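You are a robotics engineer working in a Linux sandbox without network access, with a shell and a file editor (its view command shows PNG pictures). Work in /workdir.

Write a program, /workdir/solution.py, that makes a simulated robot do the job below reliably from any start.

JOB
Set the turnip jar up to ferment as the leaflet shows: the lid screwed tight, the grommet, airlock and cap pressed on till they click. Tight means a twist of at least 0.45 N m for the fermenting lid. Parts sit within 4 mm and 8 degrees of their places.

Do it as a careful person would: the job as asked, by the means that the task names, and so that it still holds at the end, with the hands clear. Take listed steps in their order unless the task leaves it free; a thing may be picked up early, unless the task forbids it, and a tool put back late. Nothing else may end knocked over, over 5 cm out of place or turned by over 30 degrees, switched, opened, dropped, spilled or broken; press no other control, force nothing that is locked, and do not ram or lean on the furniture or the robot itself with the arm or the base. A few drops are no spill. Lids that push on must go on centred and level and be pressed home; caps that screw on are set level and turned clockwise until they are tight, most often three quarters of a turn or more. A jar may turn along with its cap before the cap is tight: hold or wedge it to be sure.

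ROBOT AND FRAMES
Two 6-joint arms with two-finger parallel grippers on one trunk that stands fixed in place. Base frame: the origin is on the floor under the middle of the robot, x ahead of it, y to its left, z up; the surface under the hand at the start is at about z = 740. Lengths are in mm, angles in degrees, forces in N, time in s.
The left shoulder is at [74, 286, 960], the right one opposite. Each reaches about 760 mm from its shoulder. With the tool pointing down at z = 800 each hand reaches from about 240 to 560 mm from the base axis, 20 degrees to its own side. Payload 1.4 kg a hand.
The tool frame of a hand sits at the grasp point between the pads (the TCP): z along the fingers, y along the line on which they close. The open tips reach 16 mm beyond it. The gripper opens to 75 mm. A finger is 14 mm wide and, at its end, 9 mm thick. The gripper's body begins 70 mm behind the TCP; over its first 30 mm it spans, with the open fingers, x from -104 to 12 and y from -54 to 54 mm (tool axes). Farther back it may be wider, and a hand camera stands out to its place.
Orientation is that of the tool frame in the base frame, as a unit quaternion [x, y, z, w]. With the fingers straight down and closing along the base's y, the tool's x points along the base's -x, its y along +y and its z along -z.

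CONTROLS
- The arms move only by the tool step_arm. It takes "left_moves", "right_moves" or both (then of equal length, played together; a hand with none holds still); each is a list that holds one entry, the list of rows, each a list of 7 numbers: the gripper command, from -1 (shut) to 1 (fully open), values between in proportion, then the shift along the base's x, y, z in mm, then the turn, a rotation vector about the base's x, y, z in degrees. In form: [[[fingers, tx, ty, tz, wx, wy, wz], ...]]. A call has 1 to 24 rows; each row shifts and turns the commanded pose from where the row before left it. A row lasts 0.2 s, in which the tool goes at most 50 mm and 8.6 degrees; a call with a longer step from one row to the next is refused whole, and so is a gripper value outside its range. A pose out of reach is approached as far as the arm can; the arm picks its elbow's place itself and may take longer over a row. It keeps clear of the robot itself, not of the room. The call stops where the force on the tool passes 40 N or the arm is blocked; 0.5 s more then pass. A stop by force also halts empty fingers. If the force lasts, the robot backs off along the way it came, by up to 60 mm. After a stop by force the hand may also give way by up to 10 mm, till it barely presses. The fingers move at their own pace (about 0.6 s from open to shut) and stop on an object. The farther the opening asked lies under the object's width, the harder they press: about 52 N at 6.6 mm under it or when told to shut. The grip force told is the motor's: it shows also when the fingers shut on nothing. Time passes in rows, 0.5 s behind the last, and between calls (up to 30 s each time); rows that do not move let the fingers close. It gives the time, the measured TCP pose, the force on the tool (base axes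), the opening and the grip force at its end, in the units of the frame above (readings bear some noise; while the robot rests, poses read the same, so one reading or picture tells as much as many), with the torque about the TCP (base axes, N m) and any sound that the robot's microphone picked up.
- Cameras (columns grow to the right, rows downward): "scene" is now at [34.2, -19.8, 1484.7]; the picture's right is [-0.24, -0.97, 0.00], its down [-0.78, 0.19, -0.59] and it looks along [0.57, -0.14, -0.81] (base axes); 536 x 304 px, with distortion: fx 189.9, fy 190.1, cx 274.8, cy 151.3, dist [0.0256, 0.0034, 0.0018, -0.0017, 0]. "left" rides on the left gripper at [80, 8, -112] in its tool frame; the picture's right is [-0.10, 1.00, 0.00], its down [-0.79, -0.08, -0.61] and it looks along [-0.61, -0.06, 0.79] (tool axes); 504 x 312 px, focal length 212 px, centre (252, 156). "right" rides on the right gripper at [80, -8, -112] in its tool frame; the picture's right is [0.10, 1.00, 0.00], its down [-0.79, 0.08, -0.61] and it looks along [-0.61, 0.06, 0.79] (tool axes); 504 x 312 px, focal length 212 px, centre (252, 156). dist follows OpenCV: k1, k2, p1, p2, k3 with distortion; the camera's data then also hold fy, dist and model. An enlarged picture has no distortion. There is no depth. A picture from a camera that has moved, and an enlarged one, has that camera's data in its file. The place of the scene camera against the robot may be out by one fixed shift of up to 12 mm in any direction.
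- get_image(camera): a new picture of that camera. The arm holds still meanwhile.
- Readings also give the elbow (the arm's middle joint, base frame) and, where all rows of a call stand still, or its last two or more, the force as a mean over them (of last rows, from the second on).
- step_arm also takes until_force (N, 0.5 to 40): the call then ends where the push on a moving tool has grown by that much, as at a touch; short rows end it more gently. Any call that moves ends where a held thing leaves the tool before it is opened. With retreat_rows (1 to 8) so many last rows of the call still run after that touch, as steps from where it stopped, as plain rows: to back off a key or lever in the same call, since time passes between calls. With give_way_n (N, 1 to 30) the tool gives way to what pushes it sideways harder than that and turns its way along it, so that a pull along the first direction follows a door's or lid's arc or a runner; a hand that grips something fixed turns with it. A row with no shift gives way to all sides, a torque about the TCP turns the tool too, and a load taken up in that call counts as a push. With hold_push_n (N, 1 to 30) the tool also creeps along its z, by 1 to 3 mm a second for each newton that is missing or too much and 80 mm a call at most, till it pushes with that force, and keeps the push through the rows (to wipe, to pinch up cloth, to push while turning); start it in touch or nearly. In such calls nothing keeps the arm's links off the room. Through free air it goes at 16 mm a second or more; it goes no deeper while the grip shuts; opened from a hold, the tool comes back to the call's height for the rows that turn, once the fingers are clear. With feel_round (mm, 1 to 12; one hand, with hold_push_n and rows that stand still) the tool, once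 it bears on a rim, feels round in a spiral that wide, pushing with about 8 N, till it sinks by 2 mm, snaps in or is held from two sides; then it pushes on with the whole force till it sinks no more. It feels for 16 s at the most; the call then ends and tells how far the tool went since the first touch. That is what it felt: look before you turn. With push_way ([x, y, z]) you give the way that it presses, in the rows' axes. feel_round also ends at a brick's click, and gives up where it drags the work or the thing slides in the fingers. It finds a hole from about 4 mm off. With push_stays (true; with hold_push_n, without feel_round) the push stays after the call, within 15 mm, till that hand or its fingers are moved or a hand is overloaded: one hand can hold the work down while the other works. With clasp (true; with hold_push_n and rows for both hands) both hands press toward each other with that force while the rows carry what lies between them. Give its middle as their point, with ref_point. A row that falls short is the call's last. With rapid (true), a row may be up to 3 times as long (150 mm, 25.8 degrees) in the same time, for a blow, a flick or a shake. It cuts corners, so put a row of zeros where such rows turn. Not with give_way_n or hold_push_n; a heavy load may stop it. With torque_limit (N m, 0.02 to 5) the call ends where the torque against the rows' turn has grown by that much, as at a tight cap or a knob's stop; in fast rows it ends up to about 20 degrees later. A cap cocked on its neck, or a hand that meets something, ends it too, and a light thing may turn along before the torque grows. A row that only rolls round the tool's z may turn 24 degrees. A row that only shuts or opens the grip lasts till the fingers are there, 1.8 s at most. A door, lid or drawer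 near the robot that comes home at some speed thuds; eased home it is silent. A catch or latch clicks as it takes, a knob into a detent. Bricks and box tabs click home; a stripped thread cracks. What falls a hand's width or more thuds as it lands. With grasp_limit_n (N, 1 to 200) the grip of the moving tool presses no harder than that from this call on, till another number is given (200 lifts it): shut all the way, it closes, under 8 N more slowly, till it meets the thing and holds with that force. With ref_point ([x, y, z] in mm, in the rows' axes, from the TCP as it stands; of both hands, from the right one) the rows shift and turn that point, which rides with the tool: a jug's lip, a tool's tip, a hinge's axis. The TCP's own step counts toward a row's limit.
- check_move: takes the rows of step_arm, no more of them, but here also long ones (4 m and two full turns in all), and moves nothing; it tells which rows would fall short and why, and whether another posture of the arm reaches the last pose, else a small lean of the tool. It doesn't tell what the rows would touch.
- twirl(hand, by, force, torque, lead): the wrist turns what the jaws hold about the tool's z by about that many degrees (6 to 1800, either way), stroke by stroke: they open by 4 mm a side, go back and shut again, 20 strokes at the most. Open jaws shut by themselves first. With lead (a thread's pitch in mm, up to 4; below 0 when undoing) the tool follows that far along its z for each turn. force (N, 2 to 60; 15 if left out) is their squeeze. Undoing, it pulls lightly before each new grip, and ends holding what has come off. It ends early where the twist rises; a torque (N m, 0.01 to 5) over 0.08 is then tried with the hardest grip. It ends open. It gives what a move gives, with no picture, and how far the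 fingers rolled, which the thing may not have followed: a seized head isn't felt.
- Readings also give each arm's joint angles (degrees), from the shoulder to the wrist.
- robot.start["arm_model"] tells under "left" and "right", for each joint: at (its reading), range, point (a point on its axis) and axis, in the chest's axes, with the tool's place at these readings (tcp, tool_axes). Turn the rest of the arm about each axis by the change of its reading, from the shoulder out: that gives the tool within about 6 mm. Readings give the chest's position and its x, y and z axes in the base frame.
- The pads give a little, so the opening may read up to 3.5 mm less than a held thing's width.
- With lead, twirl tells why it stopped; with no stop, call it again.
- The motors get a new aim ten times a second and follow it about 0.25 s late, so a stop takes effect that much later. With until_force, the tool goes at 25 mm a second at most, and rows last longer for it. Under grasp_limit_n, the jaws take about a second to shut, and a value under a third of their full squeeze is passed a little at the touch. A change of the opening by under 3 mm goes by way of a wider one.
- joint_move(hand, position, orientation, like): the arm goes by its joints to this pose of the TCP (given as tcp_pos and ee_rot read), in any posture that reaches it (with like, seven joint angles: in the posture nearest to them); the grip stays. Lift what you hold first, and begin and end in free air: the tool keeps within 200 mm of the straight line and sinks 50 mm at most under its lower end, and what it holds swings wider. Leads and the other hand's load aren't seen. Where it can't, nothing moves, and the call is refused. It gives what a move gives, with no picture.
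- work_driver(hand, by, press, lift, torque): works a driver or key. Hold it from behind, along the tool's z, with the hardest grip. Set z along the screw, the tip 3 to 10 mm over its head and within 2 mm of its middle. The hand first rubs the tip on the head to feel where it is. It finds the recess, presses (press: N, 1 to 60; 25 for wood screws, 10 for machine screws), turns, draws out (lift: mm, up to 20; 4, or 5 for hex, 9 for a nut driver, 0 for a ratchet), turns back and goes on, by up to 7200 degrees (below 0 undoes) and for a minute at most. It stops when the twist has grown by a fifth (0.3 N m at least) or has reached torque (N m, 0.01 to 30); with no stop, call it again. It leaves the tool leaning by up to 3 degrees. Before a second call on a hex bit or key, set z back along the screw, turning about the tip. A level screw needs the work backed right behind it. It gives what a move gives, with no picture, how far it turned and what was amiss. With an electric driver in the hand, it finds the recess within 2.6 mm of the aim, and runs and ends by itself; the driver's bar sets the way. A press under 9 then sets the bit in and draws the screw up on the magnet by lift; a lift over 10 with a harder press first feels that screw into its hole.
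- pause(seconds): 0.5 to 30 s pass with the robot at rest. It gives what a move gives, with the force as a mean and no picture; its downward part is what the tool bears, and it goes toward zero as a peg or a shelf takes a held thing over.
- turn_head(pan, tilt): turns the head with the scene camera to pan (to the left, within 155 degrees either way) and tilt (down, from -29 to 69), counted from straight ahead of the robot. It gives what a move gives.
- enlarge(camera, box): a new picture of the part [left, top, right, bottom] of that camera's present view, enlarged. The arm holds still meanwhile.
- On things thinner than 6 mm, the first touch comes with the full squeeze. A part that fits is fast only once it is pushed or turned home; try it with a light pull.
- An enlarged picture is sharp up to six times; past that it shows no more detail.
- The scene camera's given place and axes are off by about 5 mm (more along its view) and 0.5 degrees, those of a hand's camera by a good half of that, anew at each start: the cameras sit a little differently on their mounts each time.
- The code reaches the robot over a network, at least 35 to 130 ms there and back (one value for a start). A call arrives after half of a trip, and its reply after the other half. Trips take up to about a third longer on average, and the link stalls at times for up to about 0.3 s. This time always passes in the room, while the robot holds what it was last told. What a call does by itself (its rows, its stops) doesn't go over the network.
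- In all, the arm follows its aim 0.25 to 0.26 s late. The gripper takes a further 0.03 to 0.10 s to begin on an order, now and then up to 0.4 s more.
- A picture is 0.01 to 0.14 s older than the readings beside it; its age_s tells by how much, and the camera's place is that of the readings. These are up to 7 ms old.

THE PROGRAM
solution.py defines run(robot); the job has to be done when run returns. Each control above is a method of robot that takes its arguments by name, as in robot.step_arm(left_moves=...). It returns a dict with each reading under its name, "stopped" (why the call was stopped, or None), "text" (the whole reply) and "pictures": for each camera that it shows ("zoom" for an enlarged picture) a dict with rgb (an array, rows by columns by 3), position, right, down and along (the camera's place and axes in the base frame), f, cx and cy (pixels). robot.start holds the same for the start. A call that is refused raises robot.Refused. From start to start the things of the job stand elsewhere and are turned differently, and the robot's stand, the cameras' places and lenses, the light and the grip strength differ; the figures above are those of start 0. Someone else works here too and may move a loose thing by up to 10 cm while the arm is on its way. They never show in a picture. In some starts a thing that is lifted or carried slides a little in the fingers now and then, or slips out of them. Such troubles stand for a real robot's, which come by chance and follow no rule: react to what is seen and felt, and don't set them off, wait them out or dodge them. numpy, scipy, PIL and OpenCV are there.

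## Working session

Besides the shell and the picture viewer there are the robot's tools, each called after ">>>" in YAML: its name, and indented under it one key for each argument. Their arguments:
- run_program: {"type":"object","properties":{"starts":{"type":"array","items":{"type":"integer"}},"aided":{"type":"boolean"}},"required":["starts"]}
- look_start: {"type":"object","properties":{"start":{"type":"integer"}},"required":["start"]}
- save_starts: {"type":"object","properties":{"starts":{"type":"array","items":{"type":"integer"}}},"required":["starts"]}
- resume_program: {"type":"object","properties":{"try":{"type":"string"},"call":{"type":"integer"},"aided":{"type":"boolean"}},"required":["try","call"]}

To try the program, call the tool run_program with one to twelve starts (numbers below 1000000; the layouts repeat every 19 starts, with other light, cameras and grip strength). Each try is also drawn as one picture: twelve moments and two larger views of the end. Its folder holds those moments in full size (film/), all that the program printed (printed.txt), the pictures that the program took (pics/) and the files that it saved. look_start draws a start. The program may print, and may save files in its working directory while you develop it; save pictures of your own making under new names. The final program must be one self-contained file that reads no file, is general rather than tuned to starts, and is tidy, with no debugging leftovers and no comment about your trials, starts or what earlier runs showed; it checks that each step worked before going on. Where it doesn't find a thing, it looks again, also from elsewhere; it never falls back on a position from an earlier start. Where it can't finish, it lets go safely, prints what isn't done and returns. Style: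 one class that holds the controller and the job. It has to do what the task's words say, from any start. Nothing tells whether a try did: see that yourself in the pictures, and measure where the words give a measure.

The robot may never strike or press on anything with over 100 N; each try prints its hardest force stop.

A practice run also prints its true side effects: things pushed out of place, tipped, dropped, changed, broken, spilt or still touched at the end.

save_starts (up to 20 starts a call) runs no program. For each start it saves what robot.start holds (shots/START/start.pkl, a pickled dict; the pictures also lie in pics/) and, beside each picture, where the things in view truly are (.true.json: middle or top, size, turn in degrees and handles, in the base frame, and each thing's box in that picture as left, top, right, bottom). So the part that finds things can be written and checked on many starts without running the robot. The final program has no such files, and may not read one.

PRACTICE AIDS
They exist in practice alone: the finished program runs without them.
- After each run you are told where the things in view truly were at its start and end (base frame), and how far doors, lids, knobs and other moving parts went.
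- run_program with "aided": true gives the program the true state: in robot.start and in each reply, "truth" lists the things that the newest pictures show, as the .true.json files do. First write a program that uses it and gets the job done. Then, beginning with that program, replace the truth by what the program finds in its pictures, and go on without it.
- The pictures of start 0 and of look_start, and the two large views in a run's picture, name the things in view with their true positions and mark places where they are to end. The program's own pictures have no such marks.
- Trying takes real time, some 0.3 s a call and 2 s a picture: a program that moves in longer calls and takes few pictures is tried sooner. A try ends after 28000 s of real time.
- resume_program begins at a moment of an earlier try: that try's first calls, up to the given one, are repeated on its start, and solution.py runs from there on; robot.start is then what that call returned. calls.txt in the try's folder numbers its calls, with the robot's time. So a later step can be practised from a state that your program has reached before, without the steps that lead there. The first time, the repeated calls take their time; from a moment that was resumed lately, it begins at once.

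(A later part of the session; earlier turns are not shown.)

```bash
cd /workdir && cat src/30_vision.py src/32_survey.py
```

```text
# ---------------------------------------------------------------- pictures

def lens_of(picture):
    """The camera that took a picture."""
    return Data(eye=np.array(picture['position'], float), size=np.array(picture['rgb'].shape[1::-1]),
                axes=np.array([picture['right'], picture['down'], picture['along']], float), f=picture['f'],
                centre=np.array([picture['cx'], picture['cy']]) - 0.5)


def make_view(picture, table_colour):
    """A picture with its camera, and with its colours taken relative to the table's."""
    rgb = cv2.GaussianBlur(picture['rgb'].astype(np.float32), (0, 0), 0.8)
    logs = np.log((cv2.GaussianBlur(rgb, (0, 0), 0.8) + 5) / np.float32(table_colour + 5))
    tone = np.dstack([logs[..., 1], logs[..., 0] - logs[..., 1], logs[..., 2] - logs[..., 1]])
    return Data(**vars(lens_of(picture)), rgb=rgb / np.float32(table_colour), tone=tone, alike={},
                hidden=np.zeros(rgb.shape[:2], np.float32))


def table_colour_in(rgb):
    """The colour of the table top: the commonest light, warm colour of a picture."""
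    pixels = cv2.blur(rgb.astype(np.float32), (5, 5)).reshape(-1, 3) + 1
    pixels = pixels[pixels[:, 1] > 0.6 * np.percentile(pixels[:, 1], 80)]
    chroma = np.log(pixels[:, [0, 2]] / pixels[:, [1]])
    warmth = chroma[:, 0] - chroma[:, 1]
    centre = np.median(chroma[warmth > np.percentile(warmth, 60)], 0)
    for _ in range(8):
        near = np.linalg.norm(chroma - centre, axis=1) < 0.05
        if not near.any():
            return np.median(pixels, 0)
        centre = chroma[near].mean(0)
    green = np.percentile(pixels[near, 1], 65)
    return green * np.exp([centre[0], 0, centre[1]])


def project(view, points):
    local = (np.asarray(points) - view.eye) @ view.axes.T
    return view.centre + view.f * local[..., :2] / np.maximum(local[..., 2:], 1.0)


def ray(view, pixel):
    return np.append((np.asarray(pixel) - view.centre) / view.f, 1) @ view.axes


def on_plane(view, pixel, height):
    direction = ray(view, pixel)
    return view.eye + direction * (height - view.eye[2]) / direction[2]


def pixel_size(view, point):
    return max(float((point - view.eye) @ view.axes[2]), 20.0) / view.f


def sample(image, pixels):
    pixels = np.asarray(pixels, np.float32)
    flat = pixels.reshape(len(pixels), -1, 2)
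    found = cv2.remap(image, flat, None, cv2.INTER_LINEAR, borderMode=cv2.BORDER_REPLICATE)
    return found.reshape(pixels.shape[:-1] + image.shape[2:])


def in_sight(view, pixels, border=3):
    inside = ((pixels > border) & (pixels < view.size - 1 - border)).all(-1)
    return inside & (sample(view.hidden, pixels) < 0.3)


def alike(view, name):
    if name not in view.alike:
        view.alike[name] = likeness(name, view.tone).astype(np.float32)
    return view.alike[name]


def edges_in_view(name, at, view, others=(), count=130):
    """The contour of a part in a picture, without what the fingers and other parts hide."""
    body = SHAPES[name]
    edges = contour(name, at, view.eye, (2 * np.pi * body.radius + 2 * body.height) / count)
    edges.pixels = project(view, edges.points)
    edges.normal = unit(project(view, edges.points + 0.1 * edges.out) - edges.pixels)
    edges.total = len(edges.pixels)
    keep = in_sight(view, edges.pixels) if edges.total else np.zeros(0, bool)
    depth = np.linalg.norm(edges.points - view.eye, axis=1)
    for other, other_at in others:
        if not SHAPES[other].clear:
            for side in (-0.8, 0.8):
                keep &= hits(other, other_at, view.eye, edges.points + side * edges.out) > depth - 1.5
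    for key in ('points', 'out', 'silhouette', 'corner', 'pixels', 'normal'):
        setattr(edges, key, getattr(edges, key)[keep])
    return edges


def strips(image, pixels, normal, steps):
    """The picture along short lines across a contour."""
    line = pixels[:, None] + steps[:, None] * normal[:, None]
    beside = 1.3 * normal[:, None, ::-1] * [1, -1]
    return sum(sample(image, line + k * beside) for k in (-1, 0, 1)) / 3


def best_peaks(slope, strength, steps, reach):
    """Of each line, the place of the strongest nearby peak of the slope, and its strength."""
    peak = (slope >= np.roll(slope, 1, 1)) & (slope > np.roll(slope, -1, 1)) & (abs(steps) <= steps[-1] - 4)
    best = np.argmax(peak * strength * np.exp(-0.5 * (steps / reach) ** 2), 1).clip(1, len(steps) - 2)
    rows = np.arange(len(best))
    before, top, after = (slope[rows, best + k] for k in (-1, 0, 1))
    offset = steps[best] + np.clip(0.5 * (after - before) / (2 * top - before - after + 1e-9), -0.5, 0.5)
    return offset, (peak * strength)[rows, best]


def find_edges(name, view, edges, reach):
    """For each contour point, the offset in pixels to the likeliest edge across it, and how clear that is."""
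    half = int(2.2 * reach) + 5
    steps = np.arange(-half, half + 1.0)
    across = lambda image: strips(image, edges.pixels, edges.normal, steps)
    if SHAPES[name].clear:
        slope = -np.gradient(across(view.tone) @ np.float32(SHAPES[name].tint), axis=1)
        slope = np.where(edges.silhouette[:, None], np.maximum(slope, 0), abs(slope))
        strength = slope / (slope + 0.008) * np.clip(0.07 / (slope + 1e-6), 0, 1) ** 2
    else:
        rgb, like = across(view.rgb), across(alike(view, name))
        change = np.gradient(rgb, axis=1)
        grey = change.mean(2)
        slope = np.sqrt(grey ** 2 + 3 * ((change - grey[..., None]) ** 2).sum(2))
        relative = slope / (rgb.mean(2) + 0.15)
        inner, outer = np.roll(like, 3, 1), np.roll(like, -3, 1)
        plain = 0.75 if name == 'lid' else 0.3
        rim = plain * inner + (1 - plain) * np.maximum(inner - outer, 0)
        strength = relative / (relative + 0.015) * np.where(edges.silhouette[:, None], rim, np.maximum(inner, outer))
    strength = strength * in_sight(view, edges.pixels[:, None] + steps[:, None] * edges.normal[:, None], 1)
    return best_peaks(slope, strength, steps, reach)


def stacked(names, at):
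    """Names and poses of parts that sit in their places on one another, from the pose of the first."""
    return [(name, pose(at.at + (SEATS[name] - SEATS[names[0]]) * at.axis, at.axis)) for name in names]


def fit(names, start, views, others=(), slack=4.0, lean=12.0, play=30.0):
    """Move the model of a part, or of a stack of parts, till its edges lie on those in the pictures.

    The start may be off by slack (mm) in the picture. The axis is held to the start's within about
    lean degrees, and the middle within play (mm; one number, one for each axis, or a covariance).
    """
    names = [names] if isinstance(names, str) else names
    at = pose(start.at, start.axis)
    prior = np.eye(5) / np.radians(lean) ** 2
    prior[:3, :3] = np.linalg.inv(play if np.ndim(play) == 2 else np.eye(3) * np.square(play))
    tilts = frame(start.axis)[:, :2].T
    for share in (1, 1, 0.7, 0.5, 0.35, 0.25, 0.15, 0.1, 0, 0, 0):
        normal, moment, marks, total = prior.copy(), np.zeros(5), [], 0
        members = stacked(names, at)
        for view, (name, member) in itertools.product(views, members):
            edges = edges_in_view(name, member, view, [*others, *(m for m in members if m[1] is not member)])
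            total += edges.total
            if len(edges.pixels) < 8:
                continue
            size = pixel_size(view, member.at)
            reach = min(max(share * slack / size, 1.3), 30)
            offset, strength = find_edges(name, view, edges, reach)
            shifts = [np.tile(e, (len(offset), 1)) for e in np.eye(3)]
            shifts += [np.cross(t, edges.points - at.at) for t in tilts]
            rows = np.stack([((project(view, edges.points + 0.01 * s) - edges.pixels) * edges.normal).sum(1) * 100
                             for s in shifts], 1)
            weight = strength ** 2 / (1 + (offset / (0.6 * reach)) ** 2) / max(0.8 * reach, 1.5) ** 2
            normal += rows.T @ (rows * weight[:, None])
            moment += rows.T @ (offset * weight)
            marks.append(np.minimum(strength / 0.45, 1) * np.exp(-0.5 * (offset / max(1.0, 0.25 / size)) ** 2))
        spread = np.linalg.inv(normal)
        if not marks:
            return Data(at=at.at, axis=at.axis, score=0.0, seen=0.0, evidence=-1.0, spread=spread)
        off = np.append(at.at - start.at, tilts @ np.radians(swing(start.axis, at.axis)))
        step = spread @ (moment - prior @ off)
        at = pose(at.at + step[:3], turn(np.degrees(step[3:] @ tilts)) @ at.axis)
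    marks = np.concatenate(marks)
    return Data(at=at.at, axis=at.axis, score=float(marks.mean()), seen=len(marks) / total,
                evidence=float((marks - 0.45).sum()) / 130, spread=spread)


def search(name, guess, view, reach, others=(), count=1):
    """The likeliest places of a part within reach (mm) of a guess, by sliding its contour over a picture."""
    edges = contour(name, guess, view.eye, (2 * np.pi * SHAPES[name].radius + 2 * SHAPES[name].height) / 70)
    pixels = project(view, edges.points)
    normal = unit(project(view, edges.points + 0.1 * edges.out) - pixels)
    size = pixel_size(view, guess.at)
    scale = min(1.0, 44 * size / max(2 * SHAPES[name].radius, SHAPES[name].height) * (1.6 if name == 'lid' else 1))
    shrink = lambda image: cv2.resize(image, None, fx=scale, fy=scale, interpolation=cv2.INTER_AREA)
    slopes = lambda image: [cv2.Sobel(image, cv2.CV_32F, *d) / 8 for d in ((1, 0), (0, 1))]
    like, free = shrink(alike(view, name)), 1 - shrink(view.hidden)
    (lx, ly), (gx, gy) = slopes(cv2.GaussianBlur(like, (0, 0), 1.2)), slopes(shrink(view.tone[..., 0]))
    far = int(min(reach / size * scale, max(like.shape))) + 1
    total, maps = np.zeros((2 * far + 1, 2 * far + 1), np.float32), {}
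    for pixel, direction, silhouette in zip((pixels + 0.5) * scale - 0.5, normal, edges.silhouette):
        key = (int(round(heading_of(direction) / 22.5)) % 16, bool(silhouette))
        if key not in maps:
            nx, ny, _ = level(22.5 * key[0])
            grey = np.maximum(abs(gx * nx + gy * ny) - 0.7 * abs(gx * ny - gy * nx), 0)
            grey = cv2.GaussianBlur(np.float32(grey / (grey + 0.03)), (0, 0), 1.0) * cv2.dilate(like, np.ones((5, 5)))
            rim = np.clip(-4 * (lx * nx + ly * ny), -0.5, 1) * key[1] * (0.3 if name == 'lid' else 1)
            maps[key] = np.float32((grey + rim) * free + 0.15 * (1 - free))
        shift = np.float32([[1, 0, far - pixel[0]], [0, 1, far - pixel[1]]])
        total += cv2.warpAffine(maps[key], shift, total.shape, flags=cv2.INTER_NEAREST)
    found = []
    for _ in range(count):
        _, best, _, (x, y) = cv2.minMaxLoc(total)
        pixel = project(view, guess.at) + (np.array([x, y]) - far) / scale
        place = pose(view.eye + ray(view, pixel) * size * view.f, guess.axis)
        place.score = best / len(pixels)
        found.append(place)
        cv2.circle(total, (x, y), 10, -1e3, -1)
    return found



# ---------------------------------------------------------------- the fingers in a hand camera's picture

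# Sections of a finger along the tool's z: z, its edges in x, and its thickness.
FINGER = np.array([(15.5, -2.5, 3.0, 1.5), (10.5, -7.2, 7.9, 1.6), (-4.6, -21.3, 7.7, 4.4), (-15.5, -27.5, 7.8, 6.3),
                   (-36.6, -39.0, 7.8, 15.1), (-60.0, -60.0, 7.8, 24.5)])
FINGER_OUTLINE = np.array([(-35.8, 0, -30.6), (-21.3, 0, -4.6), (-2.5, 0, 15.5), (6.8, 0, 12.7), (7.9, 1.5, 10.5),
                           (7.6, 2.3, 7.5), (7.75, 6.3, -15.5), (7.8, 15.1, -36.6)])
BODY_FRONT = np.array([(x, y, z) for x in (-104, 14) for y in (-64, 64) for z in (-60, -85)], float)


def hide_hand(view, gap):
    """Mask the fingers in a view whose camera is given in the tool frame."""
    blocks = [BODY_FRONT]
    for side, k in itertools.product((-1, 1), range(len(FINGER) - 1)):
        blocks.append([(x, side * (gap / 2 + y), z) for z, far, near, thick in FINGER[k:k + 2]
                       for x, y in ((far, 0), (near, 0), (near, thick))])
    for block in blocks:
        hull = cv2.convexHull(np.int32(project(view, np.array(block)).clip(-9000, 9000).round()))
        cv2.fillConvexPoly(view.hidden, hull, 1.0)
    margin = 2 * int(2 + 0.5 * view.f / 130) + 1
    view.hidden = cv2.dilate(view.hidden, np.ones((margin, margin)))


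def camera_shift(views, gaps):
    """How far a hand camera truly sits from its given place, from the fingers' outlines in its pictures."""
    share = (np.arange(8)[:, None, None] + 0.5) / 8
    points = (FINGER_OUTLINE[:-1] + share * np.diff(FINGER_OUTLINE, axis=0)).reshape(-1, 3)
    along = np.tile(np.diff(FINGER_OUTLINE, axis=0), (8, 1))
    shift, hit = np.zeros(3), []
    for reach in (16, 12, 8, 6, 4, 3, 2, 1.5, 1.5):
        normal, moment, hit = np.eye(3) / 3.0 ** 2, -shift / 3.0 ** 2, []
        for (view, gap), side in itertools.product(zip(views, gaps), (-1, 1)):
            edge = (points + [0, gap / 2, 0]) * [1, side, 1] - shift
            pixels = project(view, edge)
            out = unit(project(view, edge + 0.01 * along * [1, side, 1]) - pixels)[:, ::-1] * [side, -side]
            steps = np.arange(-int(2.2 * reach) - 5, int(2.2 * reach) + 6.0)
            rgb = strips(view.rgb, pixels, out, steps)
            slope = np.maximum(np.gradient(rgb[..., 0], axis=1), 0)
            dark = ramp(np.roll(rgb[..., 0], 3, 1), 0.5, 0.3)
            offset, strength = best_peaks(slope, slope / (slope + 0.02) * dark, steps, reach)
            strength *= in_sight(view, pixels) & ((points[:, 1] > 0) | (gap > 40))
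            rows = np.stack([((project(view, edge - 0.01 * e) - pixels) * out).sum(1) * 100 for e in np.eye(3)], 1)
            weight = strength ** 2 / (1 + (offset / (0.6 * reach)) ** 2) / reach ** 2
            normal += rows.T @ (rows * weight[:, None])
            moment += rows.T @ (offset * weight)
            hit += list((abs(offset) < 1.5)[strength > 0.3])
        shift = shift + np.linalg.solve(normal, moment)
    return shift, sum(hit)


# ---------------------------------------------------------------- finding things

LEAFLET_LEAN = 30.0
PEGS = (((-70, 60), 14, 13), ((-70, -10), 11, 21), ((-70, -80), 8, 10))


def rest_poses(name):
    """The ways a part can rest on a level surface: tilt of its axis, and height of its middle."""
    section = SHAPES[name].section
    hull = cv2.convexHull(np.float32(np.vstack([section, section * [-1, 1]])))[:, 0]
    found = []
    for a, b in zip(hull, np.roll(hull, -1, 0)):
        along = unit(b - a)
        down = np.array([along[1], -along[0]])
        if a @ along < -1 and b @ along > 1 and down[0] > -1e-6:
            found.append((round(float(np.degrees(np.arctan2(abs(down[0]), -down[1])))), float(a @ down)))
    return [rest for rest in sorted(found, key=lambda rest: (rest[0] > 0, -rest[0]))
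            if name != 'weight' or rest[0] < 180]


def resting_guesses(name, eye, through, ground):
    """Poses in which a part could rest on the ground, with its middle on the ray through a point."""
    guesses = []
    for tilt, height in rest_poses(name):
        middle = eye + (through - eye) * (ground + height - eye[2]) / (through[2] - eye[2])
        for heading in range(0, 360, 45) if 0 < tilt < 180 else [0]:
            guesses.append(pose(middle, turn([0, 0, heading]) @ turn([0, tilt, 0]) @ UP))
    return guesses


def top_view(pictures, table_colour):
    """Pictures from one eye joined into a view straight down, a millimetre to the pixel on the table."""
    eye = np.array(pictures[0]['position'], float)
    top = dict(position=eye, right=[0, -1, 0], down=[-1, 0, 0], along=[0, 0, -1], f=eye[2] - TABLE,
               cx=640 - eye[1], cy=900 - eye[0])
    lens = lambda p: np.array([[p['f'], 0, p['cx'] - 0.5], [0, p['f'], p['cy'] - 0.5], [0, 0, 1]]) @ np.array(
        [p['right'], p['down'], p['along']], float)
    total, weight = np.zeros((740, 1280, 3), np.float32), np.zeros((740, 1280), np.float32)
    for picture in pictures:
        warp = lambda image: cv2.warpPerspective(image, lens(top) @ np.linalg.inv(lens(picture)), (1280, 740))
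        inset = cv2.distanceTransform(np.pad(np.ones(np.array(picture['rgb'].shape[:2]) - 4, np.uint8), 2), 2, 3)
        rgb, share = warp(np.float32(picture['rgb'])), warp(np.minimum(inset, 20)) * np.float32(picture['f'] / 1e3) ** 6
        both = (share > 0) & (weight > 0)
        if both.sum() > 500:
            rgb *= np.median(total[both] / weight[both, None] / (rgb[both] + 0.5), axis=0)
        total += rgb * share[..., None]
        weight += share
    view = make_view(dict(top, rgb=total / np.maximum(weight, 1e-9)[..., None]), table_colour)
    view.hidden = cv2.dilate(np.float32(weight == 0), np.ones((7, 7)))
    return view


def best_place(view, cues, middle, span):
    """Place (x, y, heading) of a rigid thing at which its points gather the most from their cue images."""
    for step in (10.0, 4.0, 1.5):
        images = [cv2.GaussianBlur(image, (0, 0), 0.4 * step) for image, _ in cues]
        steps = (step, step, step / 3.5)
        xs, ys, headings = (m + np.arange(-(s // d), s // d + 1) * d for m, s, d in zip(middle, span, steps))
        grid = np.array([(x, y, TABLE) for x in xs for y in ys])
        scores = np.array([sum(sample(image, project(view, grid[:, None] + points @ turn([0, 0, h]).T)).mean(1)
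                               for image, (_, points) in zip(images, cues)) for h in headings])
        i, k = np.unravel_index(scores.argmax(), scores.shape)
        middle, span = (*grid[k, :2], headings[i]), 1.5 * np.array(steps)
    return Data(at=grid[k], axes=turn([0, 0, headings[i]]))


def leaflet_points(across, up):
    across, up = np.broadcast_arrays(across, up)
    lean = np.radians(LEAFLET_LEAN)
    return np.stack([up * np.sin(lean), across, up * np.cos(lean)], -1).reshape(-1, 3)


def find_leaflet(top):
    """The middle of the leaflet's foot, by the lines of its grid."""
    light = np.log(top.rgb[..., 1] + 0.05)
    lines = [np.minimum(cv2.morphologyEx(light, cv2.MORPH_BLACKHAT, np.ones(size)), 0.1) for size in ((1, 9), (9, 1))]
    lines = [(line - cv2.blur(line, size)) * (1 - top.hidden) for line, size in zip(lines, ((25, 1), (1, 25)))]
    columns = leaflet_points(101.0 * np.arange(-2, 3)[:, None], np.linspace(15, 110, 10))
    rows = leaflet_points(np.linspace(-195, 195, 20), np.array([[2], [100.0]]))
    ink = np.minimum(cv2.blur(abs(light - cv2.blur(light, (9, 9))) * (1 - top.hidden), (35, 35)), 0.04)
    panels = leaflet_points(101.0 * np.arange(-1.5, 2)[:, None], np.array([45, 130]))
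    beside = leaflet_points(np.array([[-255], [255]]), np.array([45, 130]))
    cues = [(lines[0], columns), (lines[1], rows), (2 * ink, panels), (-2 * ink, beside)]
    return best_place(top, cues, (670, 0, 0), (130, 250, 15))


def find_board(top, white):
    """The middle of the white or the grey board, which are both bluer than the table."""
    light, u, v = cv2.split(top.tone)
    blue = cv2.GaussianBlur(v - u, (0, 0), 1.5)
    plain = ramp(np.hypot(u + 0.11, v - 0.2), 0.22, 0.14)
    shade = ramp(light, -0.15, 0.0) if white else ramp(light, 0.0, -0.15) * ramp(light, -1.3, -1)
    along = np.linspace(-0.9, 0.9, 14)
    cues = [(np.float32(plain * shade), np.array([(110 * a, 100 * b, BOARD) for a in along[::3] for b in along[::3]]))]
    for side in (-1, 1):
        inward = [np.clip(side * np.gradient(blue, axis=k) / 0.012, -1, 1) * (1 - top.hidden) for k in (0, 1)]
        cues.append((inward[0], np.array([(130 * side, 120 * a, BOARD) for a in along])))
        cues.append((inward[1], np.array([(130 * a, 120 * side, BOARD) for a in along])))
    return best_place(top, cues, (480, 240 if white else -240, 0), (150, 200, 15))


def table_edge(top):
    """The x of the table's near edge, where the darker floor begins."""
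    light = np.percentile(top.tone[420:, 200:1080, 0], 80, axis=1)
    dark = np.append(light < -0.4, True)
    return float(on_plane(top, (640, 420 + np.argmax(dark)), TABLE)[0])


def fill(view, mask, points, value):
    hull = cv2.convexHull(np.int32(project(view, points).clip(-9000, 9000).round()))
    cv2.fillConvexPoly(mask, hull, value)


def ring_points(name, at, grow=0.0):
    """Points on all the circles of a part."""
    a = np.linspace(0, 2 * np.pi, 16, endpoint=False)
    rings = [np.stack([(r + grow) * np.cos(a), (r + grow) * np.sin(a), z + 0 * a], 1) for r, z in SHAPES[name].section]
    return np.vstack(rings) @ frame(at.axis).T + at.at


def around(name, at, margin):
    """Points that enclose a part with a margin."""
    return np.vstack([ring_points(name, at) + way for way in margin * np.vstack([np.eye(3), -np.eye(3)])])


def patches(name, view, allowed):
    """Places of the patches that have a part's colour and about its size, the likeliest first."""
    body, found = SHAPES[name], []
    mask = np.uint8(cv2.GaussianBlur(alike(view, name) * allowed, (0, 0), 1.0) > 0.5)
    for outline in cv2.findContours(mask, cv2.RETR_EXTERNAL, cv2.CHAIN_APPROX_SIMPLE)[0]:
        hull = cv2.moments(cv2.convexHull(outline))
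        if hull['m00'] > 12:
            spot = on_plane(view, np.array([hull['m10'], hull['m01']]) / hull['m00'], TABLE + body.height / 2 + 4)
            share = hull['m00'] * pixel_size(view, spot) ** 2 / body.radius / (1.6 * body.radius + 1.3 * body.height)
            if 0.1 < share < 4:
                found.append((abs(np.log(share / 1.2)), *spot))
    return [np.array(patch[1:]) for patch in sorted(found)]


def best_fit(name, guesses, view, others=(), slack=6.0, height=4.0, enough=np.inf):
    """The best of the fits from several guesses; those that rest as the first does are a little preferred."""
    best = None
    for guess in guesses:
        found = fit(name, guess, [view], others, slack, lean=15.0, play=(30.0, 30.0, height))
        found.merit = found.evidence / max(found.seen, 0.6) - 0.03 * (angle(guess.axis, guesses[0].axis) > 30)
        if best is None or found.merit > best.merit:
            best = found
        if best.score > enough:
            break
    return best


def allowed_ground(view, leaflet, edge):
    """Mask of where a picture shows the table top, in front of the leaflet and beside it."""
    mask = np.zeros(view.hidden.shape, np.float32)
    corners = np.array([(x, y, z) for x in (edge, 780) for y in (-620, 620) for z in (TABLE + 2, TABLE + 70)])
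    outline = np.vstack([np.linspace(a, b, 12) for a, b in itertools.combinations(corners, 2)])
    fill(view, mask, outline[(outline - view.eye) @ view.axes[2] > 20], 1.0)
    sheet = leaflet_points(np.linspace(-212, 212, 9)[:, None], np.linspace(10, 305, 6)) @ leaflet.axes.T + leaflet.at
    sheet = sheet[(sheet - view.eye) @ view.axes[2] > 20]
    if len(sheet) > 2:
        fill(view, mask, sheet, 0.0)
    return mask * (1 - view.hidden)


def find_jar(view, guess, reach, lean=1.0, height=3.0, others=()):
    """The jar in a picture: roughly by the turnips in it, then by its glass."""
    inside, play, found = stacked(['jar', 'turnips'], guess)[1][1], (30.0, 30.0, height), []
    for start in [*search('turnips', inside, view, reach, count=2), inside]:
        start = fit('turnips', start, [view], others, 10.0, lean, play)
        start = pose(start.at + guess.at - inside.at, guess.axis)
        found.append(fit(['jar', 'turnips'], start, [view], others, 5.0, lean, play))
    return fit('jar', max(found, key=lambda seen: seen.evidence), [view], others, 2.0, lean, play)


HANDLE = np.array([(58, 22), (72, 22), (84, 13), (88, 0), (88, -16), (84, -28), (72, -38), (58, -38)], float)


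def find_handle(view, jar):
    """Heading of the jar's handle, which is greener than what lies beside it."""
    tint = np.float32(view.tone @ np.float32(SHAPES['jar'].tint))
    headings = np.arange(0, 360, 1.0)
    at = lambda turned, grow: sample(tint, project(view, np.array(
        [jar.at + np.outer(HANDLE[:, 0] + grow, level(h + turned)) + np.outer(HANDLE[:, 1], UP) for h in headings])))
    ridge = np.maximum(*(at(0, 0) - np.maximum(at(*a), at(*b)) for a, b in (((9, 0), (-9, 0)), ((0, 13), (0, -13)))))
    score = np.clip(ridge, -0.05, 0.12).mean(1)
    score = sum(np.roll(score, k) for k in range(-3, 4)) / 7
    return float(headings[score.argmax()]), float(score.max())


def find_part(name, view, allowed, ground, others):
    """The places where a picture of the table shows a part, the likeliest first."""
    height = SHAPES[name].height / 2
    spots = patches(name, view, allowed)[:4]
    if name == 'lid':
        spots = [on_plane(view, view.size * share, TABLE + height + 4) for share in itertools.product(
            (0.2, 0.4, 0.6, 0.8), (0.35, 0.7))]
        spots = sorted((search(name, pose(spot), view, 150.0)[0] for spot in spots), key=lambda place: -place.score)
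        spots = [spot.at for spot in spots[:4]]
    found = []
    for spot in spots:
        place = best_fit(name, resting_guesses(name, view.eye, spot, float(ground(spot))), view, others, enough=0.8)
        if place.merit > 0.0 and sample(allowed, project(view, place.at)[None])[0] > 0.5:
            if all(norm(place.at - other.at) > SHAPES[name].radius for other in found):
                found.append(place)
    return sorted(found, key=lambda place: -place.merit)


def hollowness(bell, view, end):
    """How much darker the middle of one end of the bell is than its rim."""
    circle = np.array([level(heading) for heading in range(0, 360, 15)]) @ frame(end).T
    rings = bell.at + SHAPES['bell'].height / 2 * end + np.array([2.5, 5.0, 7.0, 9.7])[:, None, None] * circle
    blue = sample(view.rgb[..., 2], project(view, rings))
    return 1 - np.percentile(blue[:3], 25) / np.median(blue[3])


def closed_end_of(bell, view):
    """The way that the bell's closed end points, if the picture shows one of its ends well enough."""
    end = bell.axis * np.sign((view.eye - bell.at) @ bell.axis)
    if angle(view.eye - bell.at - SHAPES['bell'].height / 2 * end, end) > 58:
        return None
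    return -end if hollowness(bell, view, end) > 0.35 else end
```

```bash
cd /workdir && cat src/40_arm.py
```

```text
# ---------------------------------------------------------------- the arms

SIDES = {'left': 1, 'right': -1}
OTHER = {'left': 'right', 'right': 'left'}
JOINT_LOW = np.array([-148.0, -88.0, 2.0, -88.0, 2.0, -118.0])
JOINT_HIGH = np.array([173.0, 118.0, 175.0, 88.0, 178.0, 118.0])
STIFFNESS = np.array([74.0, 74.0, 74.0, 9.4, 9.4, 9.4])
FRICTION = np.array([0.4, 1.5, 1.15, 1.05, 0.75, 0.8])
SHAKE = np.array([1, 1, -1, 1, 1, 1])
FINGERS_DOWN = np.diag([-1.0, 1.0, -1.0])
PAD = np.array([1.0, 0.0, 9.0])
TIP = 6.5

# A camera's error: six joint offsets (degrees), a shift of its base (mm) and a twist of its mount (degrees).
NO_ERROR = np.zeros(12)
HAND_ERROR = np.array([0.7, 0.7, 0.9, 3.0, 2.0, 2.0, 5.0, 5.0, 5.0, 0.35, 0.35, 0.35])
SCENE_ERROR = np.array([1.0, 1.0, 1.0, 1.0, 1.0, 1.0, 9.0, 9.0, 9.0, 0.6, 0.6, 0.6])


def about(k, degrees):
    """Rotation matrices about the k-th coordinate axis."""
    a, i, j = np.radians(degrees), (k + 1) % 3, (k + 2) % 3
    matrix = np.zeros(np.shape(a) + (3, 3))
    matrix[..., k, k] = 1
    matrix[..., i, i] = matrix[..., j, j] = np.cos(a)
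    matrix[..., j, i], matrix[..., i, j] = np.sin(a), -np.sin(a)
    return matrix


def tool(heading, tilt):
    """Axes of a tool that leans outward from straight down, with its camera underneath."""
    return about(2, heading) @ about(1, -np.asarray(tilt)) @ FINGERS_DOWN


def forward(hand, joints, error=NO_ERROR):
    """Where the elbow, the wrist and the tool are at these joint readings."""
    side, q = SIDES[hand], np.moveaxis(np.asarray(joints) + error[:6], -1, 0)
    yaw = about(2, -side * q[0])
    elbow = error[6:9] + [60, 300 * side, 960] + yaw @ [20, 0, 0] + yaw @ about(1, q[1]) @ [0, 0, 264]
    wrist = elbow + yaw @ about(1, q[1] + q[2] - 90) @ [245, 0, 60]
    pitch = yaw @ about(1, q[1] + q[2] + q[3] - 180)
    axes = pitch @ about(0, side * (q[4] - 90)) @ about(2, side * q[5]) @ FINGERS_DOWN
    return Data(elbow=elbow, wrist=wrist, at=wrist + pitch @ [0, 0, -74] + axes @ [44, 0, 166.3],
                axes=axes @ turn(error[9:]))


def inverse(hand, at, axes, error=NO_ERROR):
    """Joint readings that put the tool there; not a number where it is too far."""
    side, axes = SIDES[hand], axes @ turn(-error[9:])
    x, y, z = np.moveaxis(at - axes @ [44, 0, 166.3] - error[6:9] - [60, 300 * side, 960], -1, 0)
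    yaw = np.degrees(np.arctan2(y, x))
    rest = about(2, -yaw) @ axes @ FINGERS_DOWN
    pitch = np.degrees(np.arctan2(rest[..., 0, 2], rest[..., 2, 2]))
    roll = -np.degrees(np.arcsin(np.clip(rest[..., 1, 2], -1, 1)))
    rest = about(0, -roll) @ about(1, -pitch) @ rest
    spin = np.degrees(np.arctan2(rest[..., 1, 0], rest[..., 0, 0]))
    out, up = np.hypot(x, y) - 20 + 74 * np.sin(np.radians(pitch)), z + 74 * np.cos(np.radians(pitch))
    upper, fore, span = 264.0, np.hypot(245, 60), np.hypot(out, up)
    with np.errstate(invalid='ignore'):
        shoulder = 90 - np.degrees(np.arctan2(up, out) + np.arccos((upper**2 + span**2 - fore**2) / (2 * upper * span)))
        elbow = 180 + np.degrees(np.arctan2(60, 245) - np.arccos((upper**2 + fore**2 - span**2) / (2 * upper * fore)))
    joints = [-side * yaw, shoulder, elbow, wrap(pitch - shoulder - elbow + 180), 90 + side * roll, side * spin]
    return np.stack(joints, -1) - error[:6]


def strain(joints):
    """How awkward a posture is: near a joint's end, twisted or stretched. Infinite where it can't be held."""
    room = np.minimum(joints - JOINT_LOW, JOINT_HIGH - joints).min(-1)
    cost = 2 * ramp(room, 18, 4) ** 2 + 3 * ramp(joints[..., 2], 60, 24) ** 2
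    cost = cost + 0.5 * ((joints[..., 4] - 90) / 45) ** 2 + 0.4 * (joints[..., 5] / 70) ** 2
    return np.where((room > 4) & (joints[..., 2] > 24), cost, np.inf)


def lean_on(hand, joints, error, point, force, torque=(0, 0, 0)):
    """By how much the soft joints must be told to go on, so that a point of the tool pushes and twists so."""
    here, moved = forward(hand, joints, error), forward(hand, joints + 0.01 * np.eye(6), error)
    shifts = moved.at + moved.axes @ point - here.at - here.axes @ point
    work = shifts / 1000 @ force + np.radians(turn_of(moved.axes @ here.axes.T)) @ torque
    return np.degrees(work / np.radians(0.01) / STIFFNESS)


def hand_balls(gap):
    """Balls (x, y, z, radius) that cover a hand, in its tool frame: four for the tips, then the fingers, then the rest."""
    finger = [(3, 3, 11, 4), (-2, 3, 11, 4), (2, 4, -3, 6), (-14, 3, -4, 5), (0, 7, -22, 8), (-24, 6, -23, 7),
              (-5, 13, -45, 13), (-36, 11, -47, 12), (-5, 14, -64, 15), (-45, 13, -66, 14), (-85, 12, -70, 13)]
    balls = [(x, side * (gap / 2 + y), z, radius) for x, y, z, radius in finger for side in (-1, 1)]
    balls += [(x, y, -84, 19) for x in (-86, -46, -6) for y in (-38, 0, 38)]
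    balls += [(-44, 0, z, 40) for z in (-122, -166, -205, -240)]
    return np.array(balls + [(82, 0, -114, 22), (50, 0, -128, 10), (20, 0, -140, 10)], float)


def block(at, half, axes=np.eye(3)):
    """An obstacle: a box with three half sizes, or a cylinder with its radius and half height."""
    return Data(at=np.array(at, float), half=np.array(half, float), axes=axes)


def blocks_of(name, at):
    """Cylinders that cover a part."""
    section, cuts = SHAPES[name].section, {'follower': [-20.0], 'lid': [2.0], 'jar': [54.0]}.get(name, [])
    heights = [section[:, 1].min(), *cuts, section[:, 1].max()]
    return [block(at.at + at.axis * (low + high) / 2, (section[section[:, 1] >= low, 0].max(), (high - low) / 2),
                  frame(at.axis)) for low, high in zip(heights, heights[1:])]


def arm_blocks(place):
    """Boxes that cover a hand, and a cylinder that covers its forearm."""
    boxes = (((-20, 0, -28), (32, 45, 42)), ((-45, 0, -85), (59, 58, 18)), ((-44, 0, -170), (42, 42, 80)),
             ((55, 0, -122), (50, 22, 24)))
    forearm = block((place.wrist + place.elbow) / 2, (42, 135), frame(place.elbow - place.wrist))
    return [block(place.at + place.axes @ middle, half, place.axes) for middle, half in boxes] + [forearm]


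def handle_block(jar, heading):
    return block(jar.at + 72 * level(heading) - 8 * UP, (25, 10, 39), about(2, heading))


def distance_to(blocks, points):
    least = np.full(points.shape[:-1], 500.0, np.float32)
    flat = points.reshape(-1, 3)
    low, high = flat.min(0), flat.max(0)
    for each in blocks:
        if norm(each.at - np.clip(each.at, low, high)) < norm(each.half) + 90:
            local = abs(np.float32(points - each.at) @ np.float32(each.axes))
            sizes = [local[..., 0], local[..., 1]] if len(each.half) == 3 else [np.hypot(local[..., 0], local[..., 1])]
            beyond = [size - half for size, half in zip([*sizes, local[..., 2]], np.float32(each.half))]
            outside = np.sqrt(sum(np.maximum(part, 0) ** 2 for part in beyond))
            least = np.minimum(least, outside + np.minimum(np.maximum.reduce(beyond), 0))
    return least


def clearances(place, balls, blocks):
    """For each posture, the room around each ball of the hand and, last, around the forearm."""
    points = place.at[:, None] + balls[:, :3] @ np.swapaxes(place.axes, 1, 2)
    forearm = [place.wrist + share * (place.elbow - place.wrist) for share in (0.2, 0.45, 0.7)]
    room = distance_to(blocks, np.concatenate([points, np.stack(forearm, 1)], 1))
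    return room - np.append(balls[:, 3], [38, 38, 38])


def adjust(cameras, sightings):
    """Find the cameras' errors, and the things' places, that agree best with all that was seen."""
    things = list({id(seen.thing): seen.thing for seen in sightings}.values())
    index = {id(thing): 12 * len(cameras) + 3 * k for k, thing in enumerate(things)}
    for _ in range(5):
        normal = np.zeros((12 * len(cameras) + 3 * len(things),) * 2)
        moment = np.zeros(len(normal))

        def add(columns, rows, miss, soft=np.inf):
            weight = 1 / (1 + miss @ miss / soft ** 2)
            normal[np.ix_(columns, columns)] += weight * rows.T @ rows
            moment[columns] -= weight * rows.T @ miss

        for k, (name, camera) in enumerate(cameras.items()):
            own, mine = np.arange(12) + 12 * k, [seen for seen in sightings if seen.camera == name]
            errors = camera.error + np.vstack([np.zeros(12), 0.01 * np.eye(12)])
            sizes = np.array([expected_error(name, camera, error) for error in errors])
            add(own, (sizes[1:] - sizes[0]).T / 0.01, sizes[0])
            if not mine:
                continue
            places = [camera_base(name, camera, np.array([seen.joints for seen in mine]), error) for error in errors]
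            at = np.array([p.at + (p.axes @ np.array([s.at for s in mine])[..., None])[..., 0] for p in places])
            axis = np.array([(p.axes @ np.array([s.axis for s in mine])[..., None])[..., :2, 0] for p in places])
            for i, seen in enumerate(mine):
                rows = seen.weights @ np.hstack([(at[1:, i] - at[0, i]).T / 0.01, -np.eye(3)])
                add(np.append(own, index[id(seen.thing)] + np.arange(3)), rows,
                    seen.weights @ (at[0, i] - seen.thing.at), 4.0)
                add(own, seen.upright * (axis[1:, i] - axis[0, i]).T / 0.01, seen.upright * axis[0, i], 3.0)
        for thing in things:
            add([index[id(thing)] + 2], np.eye(1) / thing.doubt, (thing.at[2:] - thing.height) / thing.doubt, 4.0)
        step = np.linalg.solve(normal + 1e-4 * np.eye(len(normal)), moment)
        for k, camera in enumerate(cameras.values()):
            camera.error = camera.error + step[12 * k:12 * k + 12]
        for thing in things:
            thing.at = thing.at + step[index[id(thing)]:index[id(thing)] + 3]


def camera_base(name, camera, joints, error):
    """The frame that a camera rides on: the tool of a hand, or the head."""
    if name in SIDES:
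        return forward(name, joints, error)
    return Data(at=camera.home + error[6:9], axes=turn(error[9:]))


def expected_error(name, camera, error):
    """An error in units of its usual size. A hand is about where it reads in its posture at the start."""
    if name not in SIDES:
        return error / SCENE_ERROR
    off = forward(name, camera.home, error).at - forward(name, camera.home).at
    return np.concatenate([error[:6], off, error[9:]]) / HAND_ERROR


# ---------------------------------------------------------------- how the parts are handled

ORDER = ['follower', 'weight', 'weight', 'gasket', 'lid', 'grommet', 'cup', 'bell', 'cap']


def handling(width, levels, meet, lean, stop=0.0, press=0.0, aside=0.0, tilt=55.0, play=6.0):
    """How a part is gripped and put on.

    The pads close on a width, aside from the axis, at one of these levels over the part's foot (the
    first is the best for fitting it), with the tool tilted no more than so. The part meets the jar
    so far above its seat, and is let go at stop above it or pressed home with a force; it may then
    seem to stand too high by its play. Let go with no more than this lean, it lands upright.
    """
    return Data(width=width, levels=levels, meet=meet, lean=lean, stop=stop, press=press, aside=aside, tilt=tilt,
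                play=play)


CLICK = 26.0
SNUG, TIGHT = 0.2, 0.9
THREAD = 620.0
PARTS = {
    'follower': handling(12.0, (37.0, 28.0), meet=52.0, lean=45.0, press=1.0, play=8.0),
    'weight': handling(54.0, (7.5,), meet=45.0, lean=45.0, stop=36.0, play=9.0),
    'gasket': handling(10.0, (7.5,), meet=7.5, lean=65.0, press=4.0, aside=40.0, play=2.5),
    'lid': handling(52.0, (29.0,), meet=16.0, lean=45.0, stop=6.4, press=4.0, play=3.5),
    'grommet': handling(26.0, (20.0, 14.0), meet=11.0, lean=12.0, press=CLICK),
    'cup': handling(36.0, (40.0,), meet=19.0, lean=0.0, press=CLICK, tilt=70.0),
    'bell': handling(21.0, (30.0, 17.0), meet=45.0, lean=15.0, stop=19.0, tilt=95.0, play=9.0),
    'cap': handling(42.0, (7.5,), meet=12.0, lean=45.0, press=CLICK),
}
TILTS = np.arange(-180.0, 180.0, 5.0)
HEADINGS = np.arange(-180.0, 180.0, 10.0)


def holds(name):
    """The ways to hold a part: the level of the pads over its middle, and their offset from its axis."""
    part = PARTS[name]
    return [(level - SHAPES[name].height / 2, side * part.aside)
            for level in part.levels for side in ((-1, 1) if part.aside else (0,))]


def tool_at(at, hold, axes):
    """Place of the tool that holds a part so, with these axes."""
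    return at.at + hold[0] * at.axis + hold[1] * axes[..., 1] - axes @ PAD


def grip_on(at, hold, heading, tilt):
    """Place and axes of the tool that holds a part so; heading and tilt count from the part's axis."""
    axes = frame(at.axis) @ tool(heading, tilt)
    return tool_at(at, hold, axes), axes


def on_jar(at):
    return at.at[2] > TABLE + 90


def rise_over(name, at, hold):
    """How far the hand must rise from a grip for the finger tips to clear the part."""
    return ring_points(name, at)[:, 2].max() - (at.at + hold[0] * at.axis)[2] + TIP + 9
```

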